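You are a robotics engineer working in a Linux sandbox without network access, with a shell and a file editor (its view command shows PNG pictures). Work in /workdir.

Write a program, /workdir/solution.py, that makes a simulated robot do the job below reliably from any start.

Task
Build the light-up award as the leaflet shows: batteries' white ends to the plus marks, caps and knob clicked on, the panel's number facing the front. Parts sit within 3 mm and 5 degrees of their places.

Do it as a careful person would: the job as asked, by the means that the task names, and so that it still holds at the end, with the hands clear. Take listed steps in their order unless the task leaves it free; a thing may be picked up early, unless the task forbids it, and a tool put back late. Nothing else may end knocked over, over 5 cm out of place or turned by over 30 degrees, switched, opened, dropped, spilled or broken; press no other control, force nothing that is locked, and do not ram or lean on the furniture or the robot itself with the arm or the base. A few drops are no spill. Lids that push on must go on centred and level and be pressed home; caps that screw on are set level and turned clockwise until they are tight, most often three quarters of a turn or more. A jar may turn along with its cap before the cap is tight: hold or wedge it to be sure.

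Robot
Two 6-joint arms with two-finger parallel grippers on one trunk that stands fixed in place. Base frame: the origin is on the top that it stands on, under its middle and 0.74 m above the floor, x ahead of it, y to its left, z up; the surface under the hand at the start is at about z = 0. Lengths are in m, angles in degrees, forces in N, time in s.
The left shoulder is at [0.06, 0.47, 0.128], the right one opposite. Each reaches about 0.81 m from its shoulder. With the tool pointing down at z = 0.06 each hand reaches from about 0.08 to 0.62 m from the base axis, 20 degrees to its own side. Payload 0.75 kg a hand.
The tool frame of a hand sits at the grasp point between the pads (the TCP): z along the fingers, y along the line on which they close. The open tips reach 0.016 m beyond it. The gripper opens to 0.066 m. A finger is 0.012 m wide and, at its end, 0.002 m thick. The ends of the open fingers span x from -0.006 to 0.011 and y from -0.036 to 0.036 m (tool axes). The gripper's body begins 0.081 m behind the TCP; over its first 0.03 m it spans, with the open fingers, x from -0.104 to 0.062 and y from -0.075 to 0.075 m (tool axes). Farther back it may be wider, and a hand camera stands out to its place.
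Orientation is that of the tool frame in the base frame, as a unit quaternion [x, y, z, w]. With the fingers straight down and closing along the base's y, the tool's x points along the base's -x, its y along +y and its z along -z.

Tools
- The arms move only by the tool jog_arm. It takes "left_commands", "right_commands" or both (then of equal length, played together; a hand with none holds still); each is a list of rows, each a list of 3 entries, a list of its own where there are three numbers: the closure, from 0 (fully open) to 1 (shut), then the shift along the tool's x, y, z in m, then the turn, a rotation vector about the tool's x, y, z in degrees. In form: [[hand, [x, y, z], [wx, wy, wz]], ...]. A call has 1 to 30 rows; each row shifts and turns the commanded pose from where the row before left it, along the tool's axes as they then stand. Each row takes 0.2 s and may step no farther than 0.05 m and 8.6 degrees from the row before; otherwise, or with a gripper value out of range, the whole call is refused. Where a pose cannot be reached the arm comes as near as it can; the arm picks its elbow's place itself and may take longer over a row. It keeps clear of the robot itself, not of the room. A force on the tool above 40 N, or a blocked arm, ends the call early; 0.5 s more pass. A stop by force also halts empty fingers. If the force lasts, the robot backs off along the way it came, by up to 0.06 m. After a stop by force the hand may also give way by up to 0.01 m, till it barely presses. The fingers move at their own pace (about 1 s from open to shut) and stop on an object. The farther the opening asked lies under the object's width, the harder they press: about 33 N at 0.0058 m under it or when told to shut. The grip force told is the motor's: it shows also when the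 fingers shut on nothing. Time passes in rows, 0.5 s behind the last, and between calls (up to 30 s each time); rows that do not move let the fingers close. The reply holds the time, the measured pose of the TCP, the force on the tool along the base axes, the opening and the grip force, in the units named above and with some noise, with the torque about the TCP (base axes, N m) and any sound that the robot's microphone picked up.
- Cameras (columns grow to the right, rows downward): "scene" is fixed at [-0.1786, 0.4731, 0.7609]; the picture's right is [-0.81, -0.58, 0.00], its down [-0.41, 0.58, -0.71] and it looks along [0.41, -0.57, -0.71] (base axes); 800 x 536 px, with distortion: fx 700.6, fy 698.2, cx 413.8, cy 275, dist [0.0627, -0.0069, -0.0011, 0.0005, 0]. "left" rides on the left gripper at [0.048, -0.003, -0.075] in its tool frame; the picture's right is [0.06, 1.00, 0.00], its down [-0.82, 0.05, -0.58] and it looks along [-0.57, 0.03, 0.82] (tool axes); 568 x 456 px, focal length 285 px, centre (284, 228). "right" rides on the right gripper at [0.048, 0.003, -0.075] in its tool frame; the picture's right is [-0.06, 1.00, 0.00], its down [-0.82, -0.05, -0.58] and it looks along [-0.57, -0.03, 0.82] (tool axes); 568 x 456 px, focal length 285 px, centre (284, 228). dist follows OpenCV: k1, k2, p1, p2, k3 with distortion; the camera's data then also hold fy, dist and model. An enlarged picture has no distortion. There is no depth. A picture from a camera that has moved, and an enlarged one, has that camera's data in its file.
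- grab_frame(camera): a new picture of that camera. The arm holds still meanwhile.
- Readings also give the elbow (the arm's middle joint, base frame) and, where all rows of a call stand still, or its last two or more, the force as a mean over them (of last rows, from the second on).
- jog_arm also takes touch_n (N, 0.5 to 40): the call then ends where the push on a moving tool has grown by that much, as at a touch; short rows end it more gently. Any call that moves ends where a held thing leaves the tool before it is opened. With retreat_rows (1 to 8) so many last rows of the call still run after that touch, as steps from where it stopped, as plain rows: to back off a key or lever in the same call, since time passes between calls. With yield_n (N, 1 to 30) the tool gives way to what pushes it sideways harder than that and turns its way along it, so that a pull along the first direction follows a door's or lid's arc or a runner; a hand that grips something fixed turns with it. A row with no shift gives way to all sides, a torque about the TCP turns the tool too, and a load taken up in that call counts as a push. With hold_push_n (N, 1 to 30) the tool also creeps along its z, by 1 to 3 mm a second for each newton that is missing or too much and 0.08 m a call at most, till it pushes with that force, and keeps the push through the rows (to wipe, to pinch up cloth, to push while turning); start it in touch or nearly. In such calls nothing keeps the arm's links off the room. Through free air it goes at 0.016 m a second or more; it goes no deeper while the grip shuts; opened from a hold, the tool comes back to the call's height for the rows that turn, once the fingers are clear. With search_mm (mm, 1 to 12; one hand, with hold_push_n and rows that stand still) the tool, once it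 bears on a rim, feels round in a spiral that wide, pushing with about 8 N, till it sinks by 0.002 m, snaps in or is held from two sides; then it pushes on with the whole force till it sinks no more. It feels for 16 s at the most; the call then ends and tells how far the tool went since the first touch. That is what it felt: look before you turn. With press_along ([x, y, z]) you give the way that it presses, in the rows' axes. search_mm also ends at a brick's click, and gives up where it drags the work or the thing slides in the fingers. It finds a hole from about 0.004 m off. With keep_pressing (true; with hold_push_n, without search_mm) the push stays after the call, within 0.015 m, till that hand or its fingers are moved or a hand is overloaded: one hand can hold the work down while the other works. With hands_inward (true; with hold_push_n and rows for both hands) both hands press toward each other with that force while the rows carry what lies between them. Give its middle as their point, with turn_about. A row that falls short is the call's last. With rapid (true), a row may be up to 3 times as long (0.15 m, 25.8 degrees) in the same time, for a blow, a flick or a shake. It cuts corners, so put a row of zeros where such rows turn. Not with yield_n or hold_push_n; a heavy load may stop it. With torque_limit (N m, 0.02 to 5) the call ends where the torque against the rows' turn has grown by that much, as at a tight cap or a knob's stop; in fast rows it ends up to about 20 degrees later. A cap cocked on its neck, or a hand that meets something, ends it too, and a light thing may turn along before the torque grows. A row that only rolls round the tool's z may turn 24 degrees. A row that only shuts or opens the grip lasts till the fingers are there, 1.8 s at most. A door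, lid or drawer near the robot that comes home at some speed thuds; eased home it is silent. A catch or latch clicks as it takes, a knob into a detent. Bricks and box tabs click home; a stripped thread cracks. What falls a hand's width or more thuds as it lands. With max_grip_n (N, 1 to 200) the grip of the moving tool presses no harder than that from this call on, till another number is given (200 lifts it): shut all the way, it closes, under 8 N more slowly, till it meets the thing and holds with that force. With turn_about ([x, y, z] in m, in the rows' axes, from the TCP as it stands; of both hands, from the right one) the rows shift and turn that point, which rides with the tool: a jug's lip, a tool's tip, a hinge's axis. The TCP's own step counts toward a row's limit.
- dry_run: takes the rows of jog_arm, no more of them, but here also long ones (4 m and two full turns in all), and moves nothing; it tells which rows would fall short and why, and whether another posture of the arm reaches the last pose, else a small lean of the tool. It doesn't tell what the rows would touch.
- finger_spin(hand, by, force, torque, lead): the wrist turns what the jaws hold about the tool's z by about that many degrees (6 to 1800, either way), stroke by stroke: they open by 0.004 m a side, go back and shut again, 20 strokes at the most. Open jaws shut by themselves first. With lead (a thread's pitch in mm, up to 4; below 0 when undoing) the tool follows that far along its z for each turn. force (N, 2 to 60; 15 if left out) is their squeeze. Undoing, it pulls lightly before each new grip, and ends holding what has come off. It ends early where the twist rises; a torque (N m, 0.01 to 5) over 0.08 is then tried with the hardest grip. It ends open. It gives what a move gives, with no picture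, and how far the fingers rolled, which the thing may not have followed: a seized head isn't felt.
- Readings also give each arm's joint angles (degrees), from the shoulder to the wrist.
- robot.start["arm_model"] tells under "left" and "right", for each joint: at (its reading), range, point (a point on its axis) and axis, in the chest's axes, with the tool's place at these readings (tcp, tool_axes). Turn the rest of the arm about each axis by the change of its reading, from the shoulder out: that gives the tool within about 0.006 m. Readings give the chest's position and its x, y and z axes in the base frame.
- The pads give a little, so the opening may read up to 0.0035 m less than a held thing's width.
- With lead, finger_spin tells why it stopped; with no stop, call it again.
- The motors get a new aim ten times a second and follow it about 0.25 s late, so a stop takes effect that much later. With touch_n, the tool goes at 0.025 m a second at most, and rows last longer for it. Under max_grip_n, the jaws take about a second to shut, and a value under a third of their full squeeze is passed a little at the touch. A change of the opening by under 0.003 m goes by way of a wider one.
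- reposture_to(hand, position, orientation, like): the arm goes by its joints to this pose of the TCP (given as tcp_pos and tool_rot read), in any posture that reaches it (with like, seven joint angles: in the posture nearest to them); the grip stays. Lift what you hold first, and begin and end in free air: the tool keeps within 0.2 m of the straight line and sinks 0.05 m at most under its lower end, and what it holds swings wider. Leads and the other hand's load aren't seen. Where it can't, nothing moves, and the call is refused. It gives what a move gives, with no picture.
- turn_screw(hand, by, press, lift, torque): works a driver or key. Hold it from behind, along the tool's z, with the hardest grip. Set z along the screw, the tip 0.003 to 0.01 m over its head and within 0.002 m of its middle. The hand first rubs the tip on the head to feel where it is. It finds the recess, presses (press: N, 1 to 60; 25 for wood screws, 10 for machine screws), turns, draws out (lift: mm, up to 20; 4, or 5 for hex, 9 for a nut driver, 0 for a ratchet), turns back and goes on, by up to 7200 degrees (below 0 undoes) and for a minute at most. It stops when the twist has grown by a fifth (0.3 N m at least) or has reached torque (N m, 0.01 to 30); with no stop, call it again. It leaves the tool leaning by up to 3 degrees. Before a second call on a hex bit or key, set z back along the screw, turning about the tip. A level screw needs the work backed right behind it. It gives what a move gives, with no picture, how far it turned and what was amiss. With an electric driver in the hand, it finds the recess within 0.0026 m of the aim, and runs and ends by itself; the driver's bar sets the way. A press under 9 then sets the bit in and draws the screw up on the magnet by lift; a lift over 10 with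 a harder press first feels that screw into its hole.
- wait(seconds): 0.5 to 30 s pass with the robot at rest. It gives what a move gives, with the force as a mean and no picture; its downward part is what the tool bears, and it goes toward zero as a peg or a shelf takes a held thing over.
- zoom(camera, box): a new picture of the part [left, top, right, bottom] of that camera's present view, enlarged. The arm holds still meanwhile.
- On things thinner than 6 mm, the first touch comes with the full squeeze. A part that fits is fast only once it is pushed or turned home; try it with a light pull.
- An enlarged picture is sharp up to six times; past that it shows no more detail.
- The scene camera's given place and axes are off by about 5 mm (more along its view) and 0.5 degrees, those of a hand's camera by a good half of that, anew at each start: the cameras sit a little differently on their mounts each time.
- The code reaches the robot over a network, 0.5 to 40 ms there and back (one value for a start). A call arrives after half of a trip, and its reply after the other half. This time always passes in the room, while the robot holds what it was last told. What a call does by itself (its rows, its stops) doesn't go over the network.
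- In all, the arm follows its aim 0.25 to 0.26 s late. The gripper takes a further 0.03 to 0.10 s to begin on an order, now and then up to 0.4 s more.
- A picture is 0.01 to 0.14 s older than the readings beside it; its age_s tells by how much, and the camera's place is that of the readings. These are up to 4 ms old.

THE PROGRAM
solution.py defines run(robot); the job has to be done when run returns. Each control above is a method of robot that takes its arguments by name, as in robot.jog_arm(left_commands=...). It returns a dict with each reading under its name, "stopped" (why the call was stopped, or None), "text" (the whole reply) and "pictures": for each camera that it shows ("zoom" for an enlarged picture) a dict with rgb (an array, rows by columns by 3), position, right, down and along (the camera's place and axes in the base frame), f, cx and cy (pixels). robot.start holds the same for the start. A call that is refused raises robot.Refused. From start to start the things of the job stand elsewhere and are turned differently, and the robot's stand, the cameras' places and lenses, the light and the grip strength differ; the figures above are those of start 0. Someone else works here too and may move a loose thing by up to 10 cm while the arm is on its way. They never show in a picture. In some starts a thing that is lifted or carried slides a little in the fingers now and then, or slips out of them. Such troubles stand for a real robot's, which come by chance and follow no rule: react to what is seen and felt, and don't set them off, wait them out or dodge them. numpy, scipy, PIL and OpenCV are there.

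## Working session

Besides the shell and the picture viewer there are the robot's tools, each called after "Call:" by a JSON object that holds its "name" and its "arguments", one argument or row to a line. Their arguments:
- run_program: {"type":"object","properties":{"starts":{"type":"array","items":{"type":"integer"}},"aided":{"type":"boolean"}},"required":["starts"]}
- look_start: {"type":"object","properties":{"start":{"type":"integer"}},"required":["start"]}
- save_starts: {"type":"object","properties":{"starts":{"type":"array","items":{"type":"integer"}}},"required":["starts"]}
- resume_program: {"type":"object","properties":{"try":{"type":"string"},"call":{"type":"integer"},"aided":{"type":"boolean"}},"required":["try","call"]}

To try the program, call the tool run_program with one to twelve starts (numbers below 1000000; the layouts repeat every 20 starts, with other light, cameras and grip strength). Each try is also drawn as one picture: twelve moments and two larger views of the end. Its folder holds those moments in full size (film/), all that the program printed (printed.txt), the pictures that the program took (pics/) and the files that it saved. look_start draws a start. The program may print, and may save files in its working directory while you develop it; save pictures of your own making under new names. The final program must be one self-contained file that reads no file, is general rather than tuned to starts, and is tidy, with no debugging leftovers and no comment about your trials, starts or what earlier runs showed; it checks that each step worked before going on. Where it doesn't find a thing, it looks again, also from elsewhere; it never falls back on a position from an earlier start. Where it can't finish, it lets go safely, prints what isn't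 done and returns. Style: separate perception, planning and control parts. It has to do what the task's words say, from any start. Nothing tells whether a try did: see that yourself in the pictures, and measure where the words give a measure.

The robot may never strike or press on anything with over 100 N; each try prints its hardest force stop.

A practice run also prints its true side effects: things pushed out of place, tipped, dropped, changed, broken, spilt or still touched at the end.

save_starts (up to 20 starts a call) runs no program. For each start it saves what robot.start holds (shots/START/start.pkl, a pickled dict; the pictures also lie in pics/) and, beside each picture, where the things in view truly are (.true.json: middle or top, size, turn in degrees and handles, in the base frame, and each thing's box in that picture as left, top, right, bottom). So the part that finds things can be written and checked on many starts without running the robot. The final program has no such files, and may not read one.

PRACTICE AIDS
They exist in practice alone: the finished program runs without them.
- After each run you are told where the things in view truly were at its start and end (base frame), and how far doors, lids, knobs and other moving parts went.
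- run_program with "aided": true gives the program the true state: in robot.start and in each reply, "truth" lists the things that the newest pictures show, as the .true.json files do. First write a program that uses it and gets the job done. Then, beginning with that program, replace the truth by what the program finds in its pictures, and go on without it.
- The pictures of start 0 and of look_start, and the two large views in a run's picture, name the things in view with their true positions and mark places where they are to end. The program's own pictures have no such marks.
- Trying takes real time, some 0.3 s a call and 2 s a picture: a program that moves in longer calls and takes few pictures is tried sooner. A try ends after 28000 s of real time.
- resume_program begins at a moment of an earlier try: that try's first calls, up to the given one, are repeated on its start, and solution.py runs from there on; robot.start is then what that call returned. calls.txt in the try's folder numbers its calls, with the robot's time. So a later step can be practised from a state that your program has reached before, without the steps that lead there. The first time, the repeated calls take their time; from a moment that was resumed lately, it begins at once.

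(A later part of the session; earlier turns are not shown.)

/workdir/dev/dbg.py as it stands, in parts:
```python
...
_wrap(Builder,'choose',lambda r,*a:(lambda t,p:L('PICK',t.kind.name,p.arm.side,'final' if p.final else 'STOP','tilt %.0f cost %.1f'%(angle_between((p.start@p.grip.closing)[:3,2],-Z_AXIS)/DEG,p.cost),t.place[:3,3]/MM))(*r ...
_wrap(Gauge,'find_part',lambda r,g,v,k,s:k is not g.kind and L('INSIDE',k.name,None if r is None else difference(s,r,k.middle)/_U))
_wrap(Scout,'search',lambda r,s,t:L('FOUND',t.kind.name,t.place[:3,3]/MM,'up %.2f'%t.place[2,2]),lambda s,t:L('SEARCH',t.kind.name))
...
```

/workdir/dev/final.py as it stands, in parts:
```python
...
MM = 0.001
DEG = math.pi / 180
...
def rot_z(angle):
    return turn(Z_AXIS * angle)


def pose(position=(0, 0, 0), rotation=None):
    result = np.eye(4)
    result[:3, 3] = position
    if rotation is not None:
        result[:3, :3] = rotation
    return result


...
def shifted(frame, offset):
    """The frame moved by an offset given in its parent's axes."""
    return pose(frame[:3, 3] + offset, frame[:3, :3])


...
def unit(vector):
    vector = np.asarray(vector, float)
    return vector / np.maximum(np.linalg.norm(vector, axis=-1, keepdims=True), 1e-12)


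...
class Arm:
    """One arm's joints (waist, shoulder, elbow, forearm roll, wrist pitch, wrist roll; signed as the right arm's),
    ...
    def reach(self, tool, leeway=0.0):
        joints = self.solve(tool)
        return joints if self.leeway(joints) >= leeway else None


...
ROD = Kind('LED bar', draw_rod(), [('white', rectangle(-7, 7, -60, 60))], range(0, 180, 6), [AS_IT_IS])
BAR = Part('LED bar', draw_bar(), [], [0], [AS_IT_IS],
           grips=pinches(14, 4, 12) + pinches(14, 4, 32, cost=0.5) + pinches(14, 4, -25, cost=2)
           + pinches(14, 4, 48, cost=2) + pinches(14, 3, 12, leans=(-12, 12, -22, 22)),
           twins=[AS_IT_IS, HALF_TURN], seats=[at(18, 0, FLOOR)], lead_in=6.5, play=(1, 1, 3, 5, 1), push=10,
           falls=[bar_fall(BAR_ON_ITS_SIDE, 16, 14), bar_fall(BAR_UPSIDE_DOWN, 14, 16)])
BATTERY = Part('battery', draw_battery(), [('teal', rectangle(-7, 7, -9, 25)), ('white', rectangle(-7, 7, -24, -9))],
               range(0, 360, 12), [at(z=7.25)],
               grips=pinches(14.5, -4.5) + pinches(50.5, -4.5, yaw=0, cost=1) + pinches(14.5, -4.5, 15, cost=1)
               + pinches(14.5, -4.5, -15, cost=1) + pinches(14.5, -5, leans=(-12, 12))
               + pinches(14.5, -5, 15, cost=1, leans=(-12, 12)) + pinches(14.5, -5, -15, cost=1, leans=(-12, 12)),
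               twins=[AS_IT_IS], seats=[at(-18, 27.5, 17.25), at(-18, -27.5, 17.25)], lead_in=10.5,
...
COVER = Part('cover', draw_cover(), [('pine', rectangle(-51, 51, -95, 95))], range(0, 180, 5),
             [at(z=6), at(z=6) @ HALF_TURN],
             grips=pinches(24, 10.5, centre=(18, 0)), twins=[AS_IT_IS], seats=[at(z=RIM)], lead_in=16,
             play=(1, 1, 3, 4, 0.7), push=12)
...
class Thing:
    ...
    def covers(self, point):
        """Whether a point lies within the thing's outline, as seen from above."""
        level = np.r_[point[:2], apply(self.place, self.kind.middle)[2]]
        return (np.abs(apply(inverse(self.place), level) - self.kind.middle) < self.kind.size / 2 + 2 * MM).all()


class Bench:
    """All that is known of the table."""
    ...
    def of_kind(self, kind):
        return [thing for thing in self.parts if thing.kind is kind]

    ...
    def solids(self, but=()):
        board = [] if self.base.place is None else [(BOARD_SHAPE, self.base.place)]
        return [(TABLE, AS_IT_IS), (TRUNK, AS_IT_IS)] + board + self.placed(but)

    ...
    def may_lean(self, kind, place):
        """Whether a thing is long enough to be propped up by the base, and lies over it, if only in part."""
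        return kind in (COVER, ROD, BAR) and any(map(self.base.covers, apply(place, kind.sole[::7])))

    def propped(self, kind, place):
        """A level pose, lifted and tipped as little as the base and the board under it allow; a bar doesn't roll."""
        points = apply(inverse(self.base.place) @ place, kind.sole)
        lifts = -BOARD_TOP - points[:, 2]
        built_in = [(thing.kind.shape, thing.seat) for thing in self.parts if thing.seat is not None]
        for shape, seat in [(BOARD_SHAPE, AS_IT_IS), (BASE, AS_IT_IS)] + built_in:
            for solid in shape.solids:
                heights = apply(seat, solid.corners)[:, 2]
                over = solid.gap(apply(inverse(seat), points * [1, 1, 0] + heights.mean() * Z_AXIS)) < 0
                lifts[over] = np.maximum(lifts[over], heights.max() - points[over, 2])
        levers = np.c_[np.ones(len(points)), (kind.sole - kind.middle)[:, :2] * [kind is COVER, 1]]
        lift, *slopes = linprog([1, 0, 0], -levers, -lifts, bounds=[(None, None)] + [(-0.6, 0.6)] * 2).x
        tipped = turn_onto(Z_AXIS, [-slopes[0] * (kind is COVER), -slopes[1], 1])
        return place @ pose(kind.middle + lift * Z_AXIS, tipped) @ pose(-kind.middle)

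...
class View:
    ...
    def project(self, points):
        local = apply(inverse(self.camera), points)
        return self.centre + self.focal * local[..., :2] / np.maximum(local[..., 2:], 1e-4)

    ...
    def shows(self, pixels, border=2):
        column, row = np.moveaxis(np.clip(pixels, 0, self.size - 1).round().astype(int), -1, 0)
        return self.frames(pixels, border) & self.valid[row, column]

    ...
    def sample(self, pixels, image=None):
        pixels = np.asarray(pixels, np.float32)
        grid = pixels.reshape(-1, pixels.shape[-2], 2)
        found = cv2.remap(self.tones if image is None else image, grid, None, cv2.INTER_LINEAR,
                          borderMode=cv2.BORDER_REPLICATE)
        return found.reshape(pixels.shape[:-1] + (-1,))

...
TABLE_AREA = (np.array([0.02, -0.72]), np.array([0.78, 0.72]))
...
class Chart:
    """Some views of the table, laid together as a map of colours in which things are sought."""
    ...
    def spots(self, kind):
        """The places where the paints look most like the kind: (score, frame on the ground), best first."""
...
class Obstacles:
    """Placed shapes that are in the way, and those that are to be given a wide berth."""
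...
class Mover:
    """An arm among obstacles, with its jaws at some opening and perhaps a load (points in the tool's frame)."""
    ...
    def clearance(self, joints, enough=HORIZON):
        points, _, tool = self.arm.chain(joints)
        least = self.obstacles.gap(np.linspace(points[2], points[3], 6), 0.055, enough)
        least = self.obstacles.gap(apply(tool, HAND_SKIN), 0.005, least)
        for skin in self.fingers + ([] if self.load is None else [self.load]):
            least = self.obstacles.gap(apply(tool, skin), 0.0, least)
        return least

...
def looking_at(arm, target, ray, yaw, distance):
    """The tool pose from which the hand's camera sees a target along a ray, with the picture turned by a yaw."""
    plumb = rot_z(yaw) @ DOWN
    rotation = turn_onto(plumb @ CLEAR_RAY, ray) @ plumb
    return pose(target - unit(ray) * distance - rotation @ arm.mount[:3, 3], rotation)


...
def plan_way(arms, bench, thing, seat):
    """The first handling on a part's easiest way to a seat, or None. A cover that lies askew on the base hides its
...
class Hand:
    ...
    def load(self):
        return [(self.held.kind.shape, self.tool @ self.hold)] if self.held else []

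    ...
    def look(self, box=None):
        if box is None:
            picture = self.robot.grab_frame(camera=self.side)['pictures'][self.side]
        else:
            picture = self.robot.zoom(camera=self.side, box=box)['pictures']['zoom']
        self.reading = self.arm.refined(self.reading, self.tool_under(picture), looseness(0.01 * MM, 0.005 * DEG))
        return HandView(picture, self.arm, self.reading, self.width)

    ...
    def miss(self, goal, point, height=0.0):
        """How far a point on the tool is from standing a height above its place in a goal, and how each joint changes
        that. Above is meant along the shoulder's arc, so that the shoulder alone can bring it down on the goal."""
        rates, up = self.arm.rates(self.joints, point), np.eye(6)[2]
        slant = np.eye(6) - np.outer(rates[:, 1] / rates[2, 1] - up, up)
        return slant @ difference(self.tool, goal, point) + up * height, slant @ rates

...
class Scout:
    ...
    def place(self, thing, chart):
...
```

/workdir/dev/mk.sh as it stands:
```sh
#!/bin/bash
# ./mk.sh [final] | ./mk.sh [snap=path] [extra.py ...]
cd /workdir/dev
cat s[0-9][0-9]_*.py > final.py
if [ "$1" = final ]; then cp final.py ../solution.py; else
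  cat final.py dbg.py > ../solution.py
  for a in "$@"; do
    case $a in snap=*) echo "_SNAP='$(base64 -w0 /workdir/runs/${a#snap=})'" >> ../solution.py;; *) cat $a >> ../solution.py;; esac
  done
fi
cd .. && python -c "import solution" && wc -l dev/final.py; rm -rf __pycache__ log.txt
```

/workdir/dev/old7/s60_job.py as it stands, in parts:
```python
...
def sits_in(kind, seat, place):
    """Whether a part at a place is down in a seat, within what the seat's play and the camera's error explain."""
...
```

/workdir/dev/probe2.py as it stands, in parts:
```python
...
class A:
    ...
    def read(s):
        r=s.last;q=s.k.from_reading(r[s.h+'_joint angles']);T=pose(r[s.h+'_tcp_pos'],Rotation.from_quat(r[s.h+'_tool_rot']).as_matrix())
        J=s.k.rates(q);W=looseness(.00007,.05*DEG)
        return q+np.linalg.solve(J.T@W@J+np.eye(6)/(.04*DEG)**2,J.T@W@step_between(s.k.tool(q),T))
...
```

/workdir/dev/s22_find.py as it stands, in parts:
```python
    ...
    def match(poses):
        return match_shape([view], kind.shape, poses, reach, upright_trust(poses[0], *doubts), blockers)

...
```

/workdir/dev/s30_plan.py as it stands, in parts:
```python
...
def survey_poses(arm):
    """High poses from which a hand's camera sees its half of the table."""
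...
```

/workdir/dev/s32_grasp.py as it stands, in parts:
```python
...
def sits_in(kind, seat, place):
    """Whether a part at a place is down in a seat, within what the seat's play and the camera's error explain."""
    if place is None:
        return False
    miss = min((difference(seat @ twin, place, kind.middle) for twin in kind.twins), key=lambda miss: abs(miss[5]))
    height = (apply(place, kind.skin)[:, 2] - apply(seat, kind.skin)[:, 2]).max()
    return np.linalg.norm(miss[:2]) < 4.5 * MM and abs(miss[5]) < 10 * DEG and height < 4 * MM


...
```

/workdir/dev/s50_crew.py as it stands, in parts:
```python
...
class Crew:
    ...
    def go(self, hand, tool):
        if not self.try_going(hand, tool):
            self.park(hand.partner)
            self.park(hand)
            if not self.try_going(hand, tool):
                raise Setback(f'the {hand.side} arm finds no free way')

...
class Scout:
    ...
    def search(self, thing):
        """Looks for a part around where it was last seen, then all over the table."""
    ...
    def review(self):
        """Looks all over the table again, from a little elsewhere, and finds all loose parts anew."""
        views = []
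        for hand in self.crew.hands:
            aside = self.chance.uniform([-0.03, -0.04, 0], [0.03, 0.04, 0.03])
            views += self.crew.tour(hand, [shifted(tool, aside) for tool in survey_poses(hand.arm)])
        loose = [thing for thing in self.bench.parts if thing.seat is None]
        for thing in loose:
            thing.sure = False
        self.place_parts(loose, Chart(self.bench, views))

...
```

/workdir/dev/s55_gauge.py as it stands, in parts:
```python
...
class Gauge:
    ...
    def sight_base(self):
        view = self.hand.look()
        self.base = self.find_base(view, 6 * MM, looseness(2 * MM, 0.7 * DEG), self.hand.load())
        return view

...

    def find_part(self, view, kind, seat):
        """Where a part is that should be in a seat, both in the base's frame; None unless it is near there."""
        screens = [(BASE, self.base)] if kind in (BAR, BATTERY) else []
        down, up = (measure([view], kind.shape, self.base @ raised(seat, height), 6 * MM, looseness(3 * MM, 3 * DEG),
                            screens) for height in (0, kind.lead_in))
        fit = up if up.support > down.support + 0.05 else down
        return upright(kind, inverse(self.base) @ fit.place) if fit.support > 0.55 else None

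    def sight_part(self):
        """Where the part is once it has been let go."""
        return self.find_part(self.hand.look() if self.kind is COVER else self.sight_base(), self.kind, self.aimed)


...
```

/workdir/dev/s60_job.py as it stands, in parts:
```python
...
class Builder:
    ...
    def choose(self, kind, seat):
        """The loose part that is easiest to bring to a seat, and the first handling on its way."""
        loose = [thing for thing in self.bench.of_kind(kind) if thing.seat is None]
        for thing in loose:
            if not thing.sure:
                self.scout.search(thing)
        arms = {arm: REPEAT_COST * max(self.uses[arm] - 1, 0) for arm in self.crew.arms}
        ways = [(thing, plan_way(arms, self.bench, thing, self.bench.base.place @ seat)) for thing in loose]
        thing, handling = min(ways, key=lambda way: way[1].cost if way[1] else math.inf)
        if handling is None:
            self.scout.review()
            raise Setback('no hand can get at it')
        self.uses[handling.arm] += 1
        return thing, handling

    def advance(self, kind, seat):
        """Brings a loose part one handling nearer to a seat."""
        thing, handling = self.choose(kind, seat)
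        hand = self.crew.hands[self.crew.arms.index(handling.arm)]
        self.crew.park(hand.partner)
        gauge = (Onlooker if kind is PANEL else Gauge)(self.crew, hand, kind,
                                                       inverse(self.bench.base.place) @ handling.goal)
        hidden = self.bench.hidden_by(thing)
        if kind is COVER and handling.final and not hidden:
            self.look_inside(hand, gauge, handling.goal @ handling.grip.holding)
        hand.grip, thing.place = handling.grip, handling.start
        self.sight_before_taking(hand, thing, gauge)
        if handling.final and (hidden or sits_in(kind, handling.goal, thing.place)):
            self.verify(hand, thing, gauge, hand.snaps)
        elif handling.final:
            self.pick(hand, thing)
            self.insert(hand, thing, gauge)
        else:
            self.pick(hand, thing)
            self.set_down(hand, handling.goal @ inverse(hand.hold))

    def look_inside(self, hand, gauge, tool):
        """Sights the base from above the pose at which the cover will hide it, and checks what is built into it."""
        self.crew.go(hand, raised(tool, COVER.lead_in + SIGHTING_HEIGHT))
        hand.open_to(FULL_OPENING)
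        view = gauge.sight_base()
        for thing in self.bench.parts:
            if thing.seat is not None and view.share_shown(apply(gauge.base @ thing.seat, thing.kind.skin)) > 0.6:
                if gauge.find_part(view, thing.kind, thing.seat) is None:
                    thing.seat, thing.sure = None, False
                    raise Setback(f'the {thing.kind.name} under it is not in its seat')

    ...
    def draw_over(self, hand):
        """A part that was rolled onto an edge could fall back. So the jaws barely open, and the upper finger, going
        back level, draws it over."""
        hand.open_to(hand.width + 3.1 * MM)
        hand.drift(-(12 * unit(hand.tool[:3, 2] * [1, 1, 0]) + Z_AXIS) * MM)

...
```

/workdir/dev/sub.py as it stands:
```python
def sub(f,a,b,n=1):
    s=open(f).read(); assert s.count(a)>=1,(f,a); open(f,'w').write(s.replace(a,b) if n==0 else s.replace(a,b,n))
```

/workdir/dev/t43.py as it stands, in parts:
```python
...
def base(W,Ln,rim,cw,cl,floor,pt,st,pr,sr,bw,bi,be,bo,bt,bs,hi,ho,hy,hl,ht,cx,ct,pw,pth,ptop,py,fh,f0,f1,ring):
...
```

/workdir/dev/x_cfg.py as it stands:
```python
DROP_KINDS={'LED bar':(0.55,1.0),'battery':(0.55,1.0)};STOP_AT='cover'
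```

```bash
cd /workdir/runs; grep -v "^\[[0-9]*\]     " 057_start443/log.txt | awk '/DROP battery/{p=1} p' | cut -c1-150 | head -90
```

```text
[133] DROP battery 0.9270923454862114 [0.2366, 0.0695, 0.0952]
[133] SETBACK the left arm stopped: injected drop at 0.93
[135] INSTALL battery [-18.    27.5   17.25] cpu 34
[135] SEARCH battery
[150] FOUND battery [235.48  71.19  34.25] up 1.00
[150] PICK battery left final tilt 0 cost 0.3 [139.84 -50.86  22.25]
[153]   fit#12 battery sup 0.38 n 122 d [ 5.1 14.2 -0.8 -0.  -0.2  5.3] sd [0.15 0.2  1.11]
[153]   UP 1.00
[153] SETBACK it is no longer where it was seen
[153] INSTALL battery [-18.    27.5   17.25] cpu 51
[153] SEARCH battery
[167] FOUND battery [157.56 -23.43  22.25] up 1.00
[167] PICK battery right final tilt 0 cost 0.3 [157.56 -23.43  22.25]
[171]   fit#13 battery sup 0.74 n 151 d [-0.2  0.1  0.4 -0.2  0.2 -0.5] sd [0.03 0.07 0.23]
[171]   UP 1.00
[173]   aimed [-0.38  0.64  0.81  0.31 -0.01  0.14]
[177]   fit#14 battery sup 0.91 n 121 d [-0.1  0.2  0.1 -0.1 -0.   0.1] sd [0.02 0.05 0.13]
[177]   hold [ 3.66 -0.24 11.7 ] up [-0.22 -0.07]
[179]   fit#15 battery sup 0.83 n 122 d [ 0.  -0.1  0.  -0.   0.3  0. ] sd [0.03 0.05 0.13]
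[179]   hold [ 3.75 -0.28 11.67] up [-0.23 -0.38]
[180]   fit#16 base sup 0.81 n 270 d [ 0.5  0.1  0.7 -0.  -0.1  0.1] sd [0.06 0.08 0.13]
[180]   REL [-17.48  27.36  50.34] [-0.1  0.5  0.2]
[181]   aimed [-1.17  1.87 -2.01  1.36 -0.47 -0.12]
[182]   fit#17 battery sup 0.83 n 121 d [ 0.  -0.1  0.4  6.3  0.4 -0.1] sd [0.03 0.04 0.12]
[182]   hold [ 3.88 -0.3  11.26] up [ 6.1  -0.73]
[183]   fit#18 base sup 0.84 n 262 d [-0.2  0.2  0.  -0.   0.1 -0. ] sd [0.05 0.08 0.11]
[183]   REL [-16.04  27.04  40.1 ] [ 6.2  0.3 -0. ]
[231] FEEL False 48 [-0.56 -0.48  2.37 -4.26  2.29 -0.11]
[231] APPROACH False left 8.1
[233]   fit#19 battery sup 0.57 n 99 d [-0.1  0.3  1.  13.8 -0.1  0.9] sd [0.04 0.1  0.18]
[234]   fit#20 battery sup 0.95 n 95 d [-0.  -0.5  1.5 23.9  0.2  1. ] sd [0.04 0.04 0.15]
[234]   hold [ 4.48 -0.34  9.83] up [28.67 -0.86]
[235]   fit#21 base sup 0.94 n 256 d [-0.1  0.1 -0.2  0.  -0.3  0. ] sd [0.06 0.08 0.14]
[235]   REL [-18.51  25.84  45.51] [26.9 -1.2  0.6]
[235] SETBACK the right arm cannot reach its goal
[237] SETBACK it has slid too far in the fingers
[238] SETDOWN
[240]   aimed [ 0.46  1.8  -2.74  0.57 -0.06 -0.04]
[243] INSTALL battery [-18.    27.5   17.25] cpu 70
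[243] SEARCH battery
[255] FOUND battery [152.3  -26.68  22.25] up 1.00
[255] PICK battery right final tilt 0 cost 0.3 [152.3  -26.68  22.25]
[259]   fit#22 battery sup 0.74 n 151 d [ 0.5  0.5  0.3 -0.2  0.2 -0.3] sd [0.03 0.07 0.23]
[259]   UP 1.00
[261]   aimed [-0.18  0.96 -0.5   0.31 -0.08  0.17]
[265]   fit#23 battery sup 0.91 n 122 d [-0.2  0.2  0.3 -0.  -0.1 -0. ] sd [0.02 0.05 0.13]
[265]   hold [ 3.39 -0.26 12.27] up [-0.15 -0.09]
[267]   fit#24 battery sup 0.75 n 122 d [ 0.  -0.1  0.1  0.   0.3 -0. ] sd [0.03 0.06 0.13]
[268]   fit#25 battery sup 0.81 n 122 d [ 0.1 -0.1  0.1 -0.   0.2 -0.1] sd [0.03 0.07 0.17]
[268]   hold [ 3.51 -0.33 12.2 ] up [-0.17 -0.27]
[269]   fit#26 base sup 0.82 n 266 d [-0.   0.3  0.5  0.  -0.1  0.1] sd [0.06 0.08 0.13]
[269]   REL [-17.84  27.19  48.51] [-0.5  0.5 -0.2]
[272]   aimed [0.54 0.19 2.02 0.17 0.01 0.03]
[278]   fit#27 battery sup 0.91 n 123 d [-0.1  0.   0.  -0.   0.4  0.1] sd [0.03 0.05 0.13]
[278]   hold [ 3.51 -0.26 12.15] up [-0.21 -0.66]
[279]   fit#28 base sup 0.88 n 260 d [ 0.1 -0.2  0.1  0.   0.   0. ] sd [0.05 0.07 0.12]
[279]   REL [-18.63  28.38  34.25] [0.6 0.2 0. ]
[287] FEEL True 8 [-0.37  0.57  2.72  0.16 -0.04 -0.21]
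[291] NEWKEY heard snap
[291] SOUND snap
[296] APPROACH True left -0.3
[299]   fit#29 base sup 0.79 n 390 d [-0.1 -0.8  0.2 -0.   0.1 -0. ] sd [0.06 0.08 0.14]
[299]   fit#30 battery sup 0.87 n 140 d [ 0.3 -0.  -0.2 -0.6 -0.6  0.1] sd [0.06 0.14 0.44]
[299]   fit#31 battery sup 0.74 n 138 d [ 0.2 -2.8 -7.4  3.5  0.6  0.3] sd [0.07 0.19 0.66]
[299] CHECK battery [ 0.31 -0.05 -0.18 -0.63 -0.    0.06]
[299] INSTALL battery [-18.   -27.5   17.25] cpu 90
[299] REVIEW
[338] SETBACK no hand can get at it
[338] INSTALL battery [-18.   -27.5   17.25] cpu 107
[338] PICK battery right STOP tilt 10 cost 4.0 [227.37  50.99  34.25]
[341]   fit#32 battery sup 0.57 n 97 d [13.1 -4.   2.  -0.   0.1 -7.4] sd [0.28 0.17 0.61]
[341]   UP 1.00
[341] SETBACK it lies the other way round
[341] INSTALL battery [-18.   -27.5   17.25] cpu 112
[341] PICK battery right STOP tilt 30 cost 19.2 [240.51  47.02  36.3 ]
[344]   fit#33 battery sup 0.60 n 104 d [-11.1  -0.5   1.1  -0.1   0.8  -1.4] sd [0.09 0.09 0.43]
[344]   UP 1.00
[344] SETBACK it does not lie quite as it was seen
[344] INSTALL battery [-18.   -27.5   17.25] cpu 134
[344] PICK battery left STOP tilt 1 cost 3.5 [229.38  46.51  37.37]
[350]   fit#34 battery sup 0.69 n 119 d [-4.6  8.7  5.2 -0.   0.1  7.1] sd [0.09 0.08 0.26]
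[350]   UP 1.00
[350] SETBACK it lies the other way round
[350] INSTALL battery [-18.   -27.5   17.25] cpu 135
[350] PICK battery left STOP tilt 28 cost 6.9 [224.75  55.2   42.53]
[353]   fit#35 battery sup 0.77 n 129 d [ 1.4  2.3  4.5 -0.3  0.9 -6.3] sd [0.03 0.05 0.22]
[353]   UP 1.00
[355]   aimed [-0.54  0.55 -0.36 -0.18  0.2  -0.01]
[360]   fit#36 battery sup 0.74 n 116 d [-0.4  0.2 -1.2  1.4  0.1  0.4] sd [0.02 0.08 0.26]
[361]   fit#37 battery sup 0.74 n 118 d [-0.6  0.2 -0.5  3.9  0.5  0.3] sd [0.03 0.09 0.3 ]
```

```bash
cd /workdir/dev; grep -n "CHECK knob" -A3 -B6 ../runs/05*/log.txt | grep -B6 -A3 "CHECK knob \[ *-\?3\.\|CHECK knob \[.* -\?3\.[0-9]* " | cut -c9-190 | head -30; python - <<'E'
from sub import sub
sub('s12_kinds.py',"return kind in (COVER, ROD, BAR) and any(","return kind in (COVER, ROD, BAR, BATTERY) and any(")
sub('s12_kinds.py',"allow; a bar doesn't roll.","allow; only the cover rolls.")
E
cat s[0-9][0-9]_*.py > final.py; ls ../runs/057_start443/chart* ../runs/057_start441/chart* | xargs -n1 basename | tr '\n' ' '; python t130.py battery 057_start443/chart_{150,338}.pkl; sed -n '/^def survey_poses/,/^def /p' s30_plan.py
```

```text
053_start373/log.txt-461-[379] APPROACH True left 0.2
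053_start373/log.txt-462-[380]     r open_to [279.6  20.9  73.1] b -1.8 w 31.5
053_start373/log.txt-463-[381]     r follow [279.2  20.5 105.4] b -7.1 w 31.5
053_start373/log.txt-464-[382]   fit#67 cover sup 0.84 n 101 d [ 0.1 -3.7  0.  -0.1 -0.3  0.2] sd [0.29 0.31 0.85]
053_start373/log.txt-465-[382]   fit#68 knob sup 0.86 n 140 d [ 0.3  3.7  0.7 -0.8 -0.2  0.1] sd [0.15 0.24 0.47]
053_start373/log.txt-466-[382]   fit#69 knob sup 0.84 n 140 d [ 0.5  3.8 -6.9 -0.8 -0.2  0.2] sd [0.15 0.24 0.47]
053_start373/log.txt:467:[382] CHECK knob [ 0.29  3.83  0.67 -0.76 -0.23  0.06]
053_start373/log.txt-468-[382] INSTALL panel [18.  0. 22.] cpu 30
053_start373/log.txt-469-[382] PICK panel left final tilt 0 cost 0.1 [441.79 352.82  15.  ]
053_start373/log.txt-470-[384]     r follow [ 268.9 -471.6  280.4] b -8.9 w 31.5
chart_106.pkl chart_172.pkl chart_212.pkl chart_224.pkl chart_262.pkl chart_277.pkl chart_314.pkl chart_327.pkl chart_365.pkl chart_378.pkl chart_416.pkl chart_430.pkl chart_468.pkl chart_481.pkl chart_520.pkl chart_535.pkl chart_573.pkl chart_588.pkl chart_626.pkl chart_641.pkl chart_680.pkl chart_693.pkl chart_731.pkl chart_744.pkl chart_782.pkl chart_112.pkl chart_150.pkl chart_167.pkl chart_255.pkl chart_338.pkl 057_start443/chart_150.pkl 4
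  spot 0.34 [-23.9  73.5  12. ] up [0. 0.] yaw 36 True
    propped [-23.9  73.5  34.8] up [0. 0.] yaw 36 0.01s
  spot 0.26 [-34.   87.5  12. ] up [0. 0.] yaw -144 True
    propped [-34.   87.5  34.7] up [0. 0.] yaw -144 0.01s
  -> 0.99 [-27.1  72.3  31.7] up [-0.9  0. ] yaw 33 0.2s
057_start443/chart_338.pkl 16
  spot 0.51 [-20.1  25.4  12. ] up [0. 0.] yaw 0 True
    propped [-20.1  25.4  31.8] up [0. 0.] yaw 0 0.01s
  spot 0.48 [-20.1  41.4  12. ] up [0. 0.] yaw -180 True
    propped [-20.1  41.4  31.8] up [0. 0.] yaw -180 0.01s
  -> 0.82 [-20.3  20.3  29.7] up [-0.   1.9] yaw 0 0.9s
def survey_poses(arm):
    """High poses from which a hand's camera sees its half of the table."""
    side = np.sign(arm.shoulder[1])
    rows = ((0.13, 0.15), (0.27, 0.2), (0.41, 0.26), (0.56, 0.29))      # x of what is looked at, and of the camera
    poses = []
    for y, order in ((0.38, 1), (0.17, -1)):
        for x, eye_x in rows[::order]:
            ray = np.array([x - eye_x, 0, -0.37])
            poses.append(looking_at(arm, np.array([x, side * y, 0]), ray, 0.0, np.linalg.norm(ray)))
    return poses


def varied_poses(arm, target, chance):
```

```bash
cd /workdir/dev; cat > t131.py <<'E'
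from t130 import *
import final
final.TABLE_AREA[0][0]=-0.14
B,vs,(a,k)=load('../runs/057_start441/chart_262.pkl');c=Chart(B,vs)
for s,p in itertools.islice(c.spots(BATTERY),4): print(s,p[:3,3])
im=np.zeros(c.weights.shape+(3,),np.float32)
for v in vs:
    px=v.project(c.ground);sh=v.shows(px);w=(unit(c.ground-v.eye)[...,2]**4*sh)[...,None];im+=w*v.sample(px,v.rgb);
    c.W=getattr(c,'W',1e-6)+w
cv2.imwrite('/tmp/m.png',cv2.resize((im/c.W)[::-1,::-1,::-1].astype(np.uint8),None,fx=1.6,fy=1.6))
E
python t131.py
```

```text
0.5990160703659058 [0.18 0.12 0.  ]
0.36987587809562683 [0.17 0.13 0.  ]
0.17550738155841827 [0.16 0.14 0.  ]
0.1428341269493103 [0.18 0.1  0.  ]
```

View /tmp/m.png

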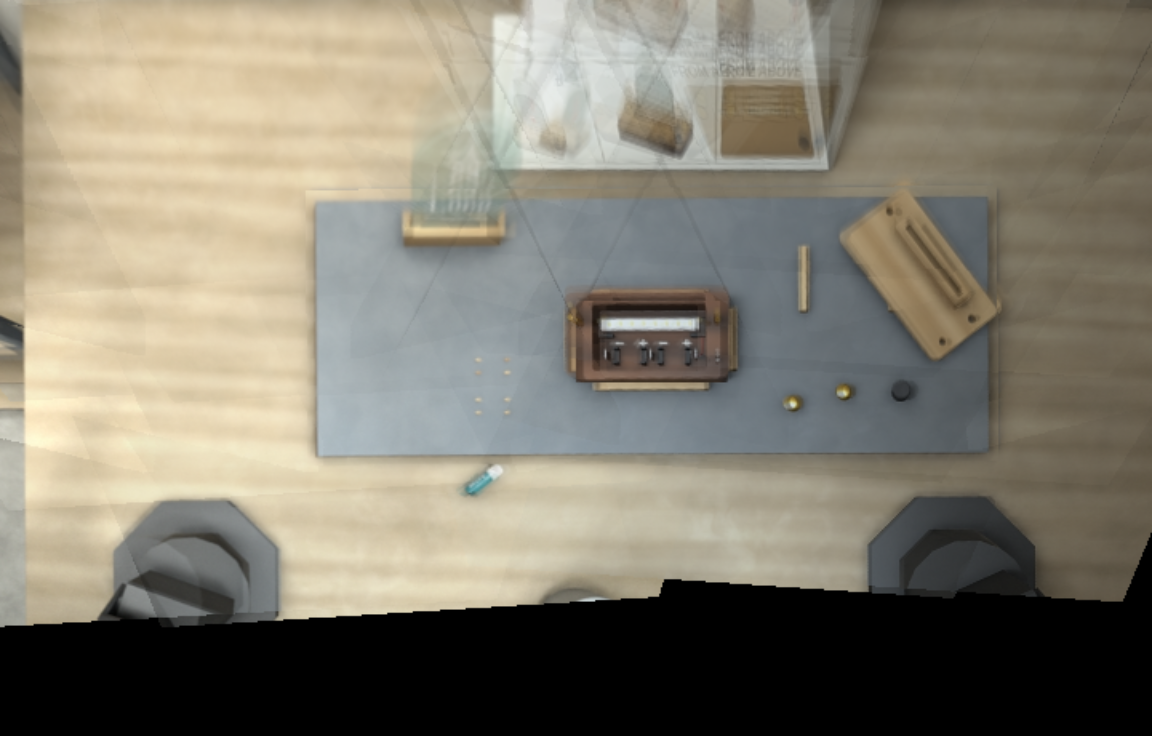

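```bash
cd /workdir/dev; sed -n '/^class Arm/,/def reach/p' s05_kin.py | head -50; grep -l "snap_" t1*.py | tail -3; sed -n '/^def looking_at/,/^def survey/p' s30_plan.py; grep -n "TABLE_AREA" s*.py
```

```text
class Arm:
    """One arm's joints (waist, shoulder, elbow, forearm roll, wrist pitch, wrist roll; signed as the right arm's),
    and its calibration: what to add to the joints' readings, and where the camera sits on the tool."""

    UPPER_ARM = np.array([0.0595, 0.0, 0.3])
    FOREARM = 0.3
    WRIST = 0.1997
    LOWEST = np.array([-170, -100, 14, -170, -100, -170]) * DEG
    HIGHEST = np.array([170, 66, 170, 170, 122, 170]) * DEG

    def __init__(self, side, start):
        self.side = side
        self.signs = np.array([-1, 1, 1, -1, 1, -1]) if side == 'left' else np.ones(6)
        self.shoulder = np.array(start['arm_model'][side]['point'][1]) + np.round(start['chest position'], 3)
        self.offsets = np.zeros(6)
        self.mount = np.eye(4)

    def from_reading(self, angles):
        return np.delete(angles, 2) * DEG * self.signs

    def chain(self, joints):
        """Where each joint is, where its axis points, and the tool's pose."""
        waist = rot_z(joints[0])
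        upper = waist @ rot_y(joints[1])
        fore = upper @ rot_y(joints[2])
        twisted = fore @ rot_z(joints[3])
        tool = twisted @ rot_y(joints[4]) @ rot_z(joints[5])
        elbow = self.shoulder + upper @ self.UPPER_ARM
        wrist = elbow + fore[:, 2] * self.FOREARM
        points = np.array([self.shoulder, self.shoulder, elbow, wrist, wrist, wrist])
        axes = np.array([Z_AXIS, waist[:, 1], waist[:, 1], fore[:, 2], twisted[:, 1], tool[:, 2]])
        return points, axes, pose(wrist + tool[:, 2] * self.WRIST, tool)

    def tool(self, joints):
        return self.chain(joints)[2]

    def rates(self, joints, point=(0, 0, 0)):
        """How a point that rides with the tool shifts, and how the tool turns, for a unit turn of each joint."""
        points, axes, tool = self.chain(joints)
        return np.vstack([np.cross(axes, apply(tool, point) - points).T, axes.T])

    def refined(self, joints, tool, trust):
        """Joint angles corrected to agree with a reading of the tool's pose."""
        rates = self.rates(joints)
        weighted = rates.T @ trust
        return joints + np.linalg.solve(weighted @ rates + np.eye(6) / (0.04 * DEG) ** 2,
                                        weighted @ difference(self.tool(joints), tool))

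    def solve(self, tool):
        """The elbow-up joints for a tool pose, or None where the arm is too short; limits are not looked at."""
t122.py
t123.py
t124.py
def looking_at(arm, target, ray, yaw, distance):
    """The tool pose from which the hand's camera sees a target along a ray, with the picture turned by a yaw."""
    plumb = rot_z(yaw) @ DOWN
    rotation = turn_onto(plumb @ CLEAR_RAY, ray) @ plumb
    return pose(target - unit(ray) * distance - rotation @ arm.mount[:3, 3], rotation)


def survey_poses(arm):
s22_find.py:8:TABLE_AREA = (np.array([0.02, -0.72]), np.array([0.78, 0.72]))
s22_find.py:74:    on_table = ((flat > TABLE_AREA[0]) & (flat < TABLE_AREA[1])).all(axis=1)
s22_find.py:85:    def __init__(self, bench, views, area=TABLE_AREA, least_merit=0.0):
s22_find.py:87:        low, high = np.maximum(area[0], TABLE_AREA[0]), np.minimum(area[1], TABLE_AREA[1])
```

```bash
cd /workdir/dev; cat > t132.py <<'E'
import sys,pickle,time,glob
from final import *
np.set_printoptions(precision=2,suppress=True,linewidth=200)
def snap(f):
    d=pickle.load(open('../runs/'+f,'rb'));B=Bench();B.casts=d['casts']
    for t,(p,s,u) in zip([B.base,B.leaflet]+B.parts,d['things']): t.place,t.seat,t.sure=p,s,u
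    arms=[Arm(s,d['start']) for s in ('left','right')]
    for a,(o,m,x) in zip(arms,d['hands']): a.offsets,a.mount=o,m
    return B,arms
if __name__=='__main__':
    B,arms=snap(sorted(glob.glob('../runs/057_start441/snap_2*.pkl'))[0][8:])
    t=B.of_kind(BATTERY)[0]
    for xy in ((-0.024,-0.14),(-0.05,-0.25),(0,0.1),(-0.08,0.2),(0.3,0.65),(0.7,0.4)):
      for yaw in (7,60):
        t.place=pose([*xy,0.00725],rot_z(yaw*DEG));h=plan_way({a:0 for a in arms},B,t,B.base.place@BATTERY.seats[0]);print(xy,yaw,h and (h.arm.side,round(h.cost,1),h.final))
    O=Obstacles(B.solids())
    for a in arms:
      for x,ex in ((0.0,0.0),(0,0.05),(-0.02,0.08),(-0.02,0.02),(0.02,0.1)):
        for y in (0.17,0.24):
          side=np.sign(a.shoulder[1]);ray=np.array([x-ex,0,-0.37]);T=looking_at(a,np.array([x,side*y,0]),ray,0.0,np.linalg.norm(ray))
          j=a.reach(T,-2*DEG);print(a.side,x,ex,y,j is not None and (j/DEG).round(),j is not None and round(Mover(a,O,0.066).clearance(j,0.1),3))
E
python t132.py
```

```text
(-0.024, -0.14) 7 ('right', np.float64(3.5), False)
(-0.024, -0.14) 60 ('right', np.float64(0.3), True)
(-0.05, -0.25) 7 ('right', np.float64(0.3), True)
(-0.05, -0.25) 60 ('right', np.float64(0.3), True)
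(0, 0.1) 7 ('left', np.float64(1.0), True)
(0, 0.1) 60 ('left', np.float64(1.4), True)
(-0.08, 0.2) 7 ('left', np.float64(1.0), True)
(-0.08, 0.2) 60 ('left', np.float64(0.9), True)
(0.3, 0.65) 7 ('left', np.float64(0.9), True)
(0.3, 0.65) 60 ('left', np.float64(0.9), True)
(0.7, 0.4) 7 ('left', np.float64(4.9), False)
(0.7, 0.4) 60 ('left', np.float64(1.6), True)
left 0.0 0.0 0.17 [-88. -10.  91. -11.  99. -90.] 0.049
left 0.0 0.0 0.24 [-87. -23. 103. -12. 101. -89.] 0.1
left 0 0.05 0.17 [-76.  -9.  91. -19. 101. -79.] 0.068
left 0 0.05 0.24 [-72. -21. 103. -19. 103. -76.] 0.1
left -0.02 0.08 0.17 [-69.  -7.  91. -25. 104. -73.] 0.081
left -0.02 0.08 0.24 [-63. -18. 103. -24. 107. -68.] 0.1
left -0.02 0.02 0.17 [-82. -10.  92. -18. 100. -85.] 0.056
left -0.02 0.02 0.24 [-80. -23. 104. -18. 102. -83.] 0.1
left 0.02 0.1 0.17 [-66.  -5.  89. -22. 105. -70.] 0.099
left 0.02 0.1 0.24 [-60. -17. 101. -21. 107. -65.] 0.1
right 0.0 0.0 0.17 [ 88. -10.  92.  11.  99.  90.] 0.05
right 0.0 0.0 0.24 [ 87. -23. 103.  11. 100.  89.] 0.1
right 0 0.05 0.17 [ 76.  -9.  92.  19. 101.  79.] 0.069
right 0 0.05 0.24 [ 72. -21. 104.  19. 103.  75.] 0.1
right -0.02 0.08 0.17 [ 69.  -7.  92.  25. 104.  73.] 0.082
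right -0.02 0.08 0.24 [ 63. -19. 104.  24. 106.  67.] 0.1
right -0.02 0.02 0.17 [ 82. -10.  93.  18.  99.  84.] 0.058
right -0.02 0.02 0.24 [ 79. -23. 105.  18. 101.  82.] 0.1
right 0.02 0.1 0.17 [ 66.  -6.  90.  22. 105.  70.] 0.1
right 0.02 0.1 0.24 [ 60. -17. 102.  21. 107.  64.] 0.1
```

```bash
cd /workdir/dev; python - <<'E'
from sub import sub
sub('s22_find.py',"TABLE_AREA = (np.array([0.02, -0.72])","TABLE_AREA = (np.array([-0.12, -0.72])")
sub('s30_plan.py','''def varied_poses(''','''def rear_pose(arm):
    """A high pose from which a hand's camera sees the strip between its arm's foot and the mast."""
    return looking_at(arm, np.array([-0.02, np.sign(arm.shoulder[1]) * 0.22, 0]), np.array([-0.09, 0, -0.37]), 0.0, 0.38)


def varied_poses(''')
sub('s30_plan.py','''    return looking_at(arm, np.array([-0.02, np.sign(arm.shoulder[1]) * 0.22, 0]), np.array([-0.09, 0, -0.37]), 0.0, 0.38)
''','''    target = np.array([-0.02, np.sign(arm.shoulder[1]) * 0.22, 0])
    return looking_at(arm, target, np.array([-0.09, 0, -0.37]), 0.0, 0.38)
''')
sub('s50_crew.py','''[shifted(tool, aside) for tool in survey_poses(hand.arm)])''','''[shifted(tool, aside) for tool in poses])''')
sub('s50_crew.py','''            aside = self.chance.uniform([-0.03''','''            poses = survey_poses(hand.arm) + [rear_pose(hand.arm)]
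            aside = self.chance.uniform([-0.03''')
sub('s32_grasp.py','''    return np.linalg.norm(miss[:2]) < 4.5 * MM and abs(miss[5]) < 10 * DEG and height < 4 * MM
''','''    return np.linalg.norm(miss[:2]) < 4.5 * MM and height < 4 * MM and np.linalg.norm(miss[3:] / [7, 7, 10]) < 1 * DEG
''')
sub('s55_gauge.py','''    def find_part(self, view, kind, seat):''','''    def find_part(self, view, kind, seat, least_support):''')
sub('s55_gauge.py','''if fit.support > 0.55 else None

    def sight_part(self):
        """Where the part is once it has been let go."""
        return self.find_part(self.hand.look() if self.kind is COVER else self.sight_base(), self.kind, self.aimed)
''','''if fit.support > least_support else None

    def sight_part(self):
        """Where the part is once it has been let go."""
        view = self.hand.look() if self.kind is COVER else self.sight_base()
        return self.find_part(view, self.kind, self.aimed, 0.66)
''')
sub('s60_job.py','gauge.find_part(view, thing.kind, thing.seat) is None','gauge.find_part(view, thing.kind, thing.seat, 0.55) is None')
sub('s60_job.py','''        """The loose part that is easiest to bring to a seat, and the first handling on its way."""''','''        """The loose part that is easiest to bring to a seat, and the first handling on its way. One that has fallen
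        into the base is in the way, and goes first."""''')
sub('s60_job.py','''        arms = {arm: REPEAT''','''        loose = [thing for thing in loose if self.bench.base.covers(thing.place[:3, 3])] or loose
        arms = {arm: REPEAT''')
sub('s60_job.py','hand.width + 3.1 * MM','hand.width + 3.4 * MM')
sub('dbg.py',"lambda r,g,v,k,s:k is not","lambda r,g,v,k,s,*a:k is not")
E
grep -n "find_part" s*.py; cd ../runs; grep -h "CHECK" 0[1-4]*/log.txt | wc -l; python - <<'E'
import glob,re,collections,numpy as np
R=collections.defaultdict(list)
for f in sorted(glob.glob('0[2-4]*/log.txt')):
    L=open(f).read().split('\n')
    for i,l in enumerate(L):
        m=re.match(r'\[\d+\] CHECK (.*?) (\[.*\])',l)
        if not m or m[1]=='panel': continue
        nxt=next((x for x in L[i+1:] if re.search('INSTALL|SETBACK|PRESS|END|CHECK',x)),'')
        s=[float(re.search(r'sup (\S+)',x)[1]) for x in L[i-2:i] if ' sup ' in x and m[1].split()[-1] in x]
        v=np.array(m[2].strip('[]').split(),float)
        if s and 'INSTALL' in nxt: R[m[1]].append((s[0] if len(s)<2 or s[1]<=s[0]+0.05 else s[1],round(np.hypot(v[3],v[4]),1),round(abs(v[5]),1),f[:-8]))
for k,r in R.items(): print(k,len(r),sorted(r)[:4],'\n    ',sorted(r,key=lambda x:-x[1])[:3])
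E
```

```text
s55_gauge.py:95:    def find_part(self, view, kind, seat, least_support):
s55_gauge.py:106:        return self.find_part(view, self.kind, self.aimed, 0.66)
s60_job.py:95:                if gauge.find_part(view, thing.kind, thing.seat, 0.55) is None:
974
LED bar 110 [(0.76, np.float64(0.6), np.float64(0.0), '039_start217'), (0.78, np.float64(0.4), np.float64(0.1), '037_start199'), (0.78, np.float64(0.5), np.float64(0.0), '037_start200'), (0.78, np.float64(0.6), np.float64(0.1), '046_start224')] 
     [(0.96, np.float64(1.8), np.float64(0.3), '025_start150'), (0.93, np.float64(1.4), np.float64(0.2), '039_start214'), (0.9, np.float64(1.4), np.float64(0.1), '046_start246')]
battery 207 [(0.78, np.float64(0.8), np.float64(0.0), '025_start151'), (0.81, np.float64(0.4), np.float64(0.9), '025_start151'), (0.81, np.float64(0.7), np.float64(0.6), '032_start171'), (0.83, np.float64(0.1), np.float64(0.2), '047_start236')] 
     [(0.91, np.float64(3.3), np.float64(0.1), '025_start150'), (0.95, np.float64(3.0), np.float64(0.1), '032_start169'), (0.96, np.float64(2.8), np.float64(0.1), '032_start165')]
cover 102 [(0.92, np.float64(0.3), np.float64(0.0), '025_start147'), (0.93, np.float64(0.3), np.float64(0.0), '025_start142'), (0.94, np.float64(0.0), np.float64(0.0), '026_start153'), (0.94, np.float64(0.2), np.float64(0.0), '025_start143')] 
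     [(0.96, np.float64(0.4), np.float64(0.2), '024_start126'), (0.94, np.float64(0.4), np.float64(0.0), '025_start141'), (0.95, np.float64(0.4), np.float64(0.2), '026_start144')]
cap 203 [(0.79, np.float64(0.6), np.float64(0.0), '047_start229'), (0.8, np.float64(0.5), np.float64(0.1), '032_start169'), (0.82, np.float64(0.4), np.float64(0.1), '039_start212'), (0.82, np.float64(0.7), np.float64(0.0), '037_start195')] 
     [(0.97, np.float64(1.9), np.float64(0.1), '026_start155'), (0.87, np.float64(1.4), np.float64(0.0), '038_start209'), (0.91, np.float64(1.4), np.float64(0.2), '039_start216')]
knob 101 [(0.79, np.float64(0.2), np.float64(0.2), '036_start192'), (0.81, np.float64(0.5), np.float64(0.4), '036_start193'), (0.81, np.float64(0.6), np.float64(0.2), '034_start172'), (0.83, np.float64(0.2), np.float64(0.2), '046_start268')] 
     [(0.92, np.float64(1.5), np.float64(0.7), '047_start234'), (0.96, np.float64(1.4), np.float64(0.2), '036_start194'), (0.93, np.float64(1.3), np.float64(0.7), '026_start159')]
```

```bash
cd /workdir/dev; python - <<'E'
from sub import sub
sub('s60_job.py','''        """Brings a loose part one handling nearer to a seat."""''','''        """Brings a loose part one handling nearer to a seat. One that has dropped right into it is only checked,
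        except for the bar, which can lie rolled in its brackets."""''')
sub('s60_job.py','''(hidden or sits_in(kind, handling.goal, thing.place)):''','''kind is not BAR and (hidden or sits_in(kind, handling.goal, thing.place)):''')
E
echo "DROP_KINDS={'LED bar':(0.75,1.0),'battery':(0.8,1.0)};STOP_AT='cover'" > x_cfg.py; ./mk.sh x_cfg.py x_drop.py
```

```text
2520 dev/final.py
```

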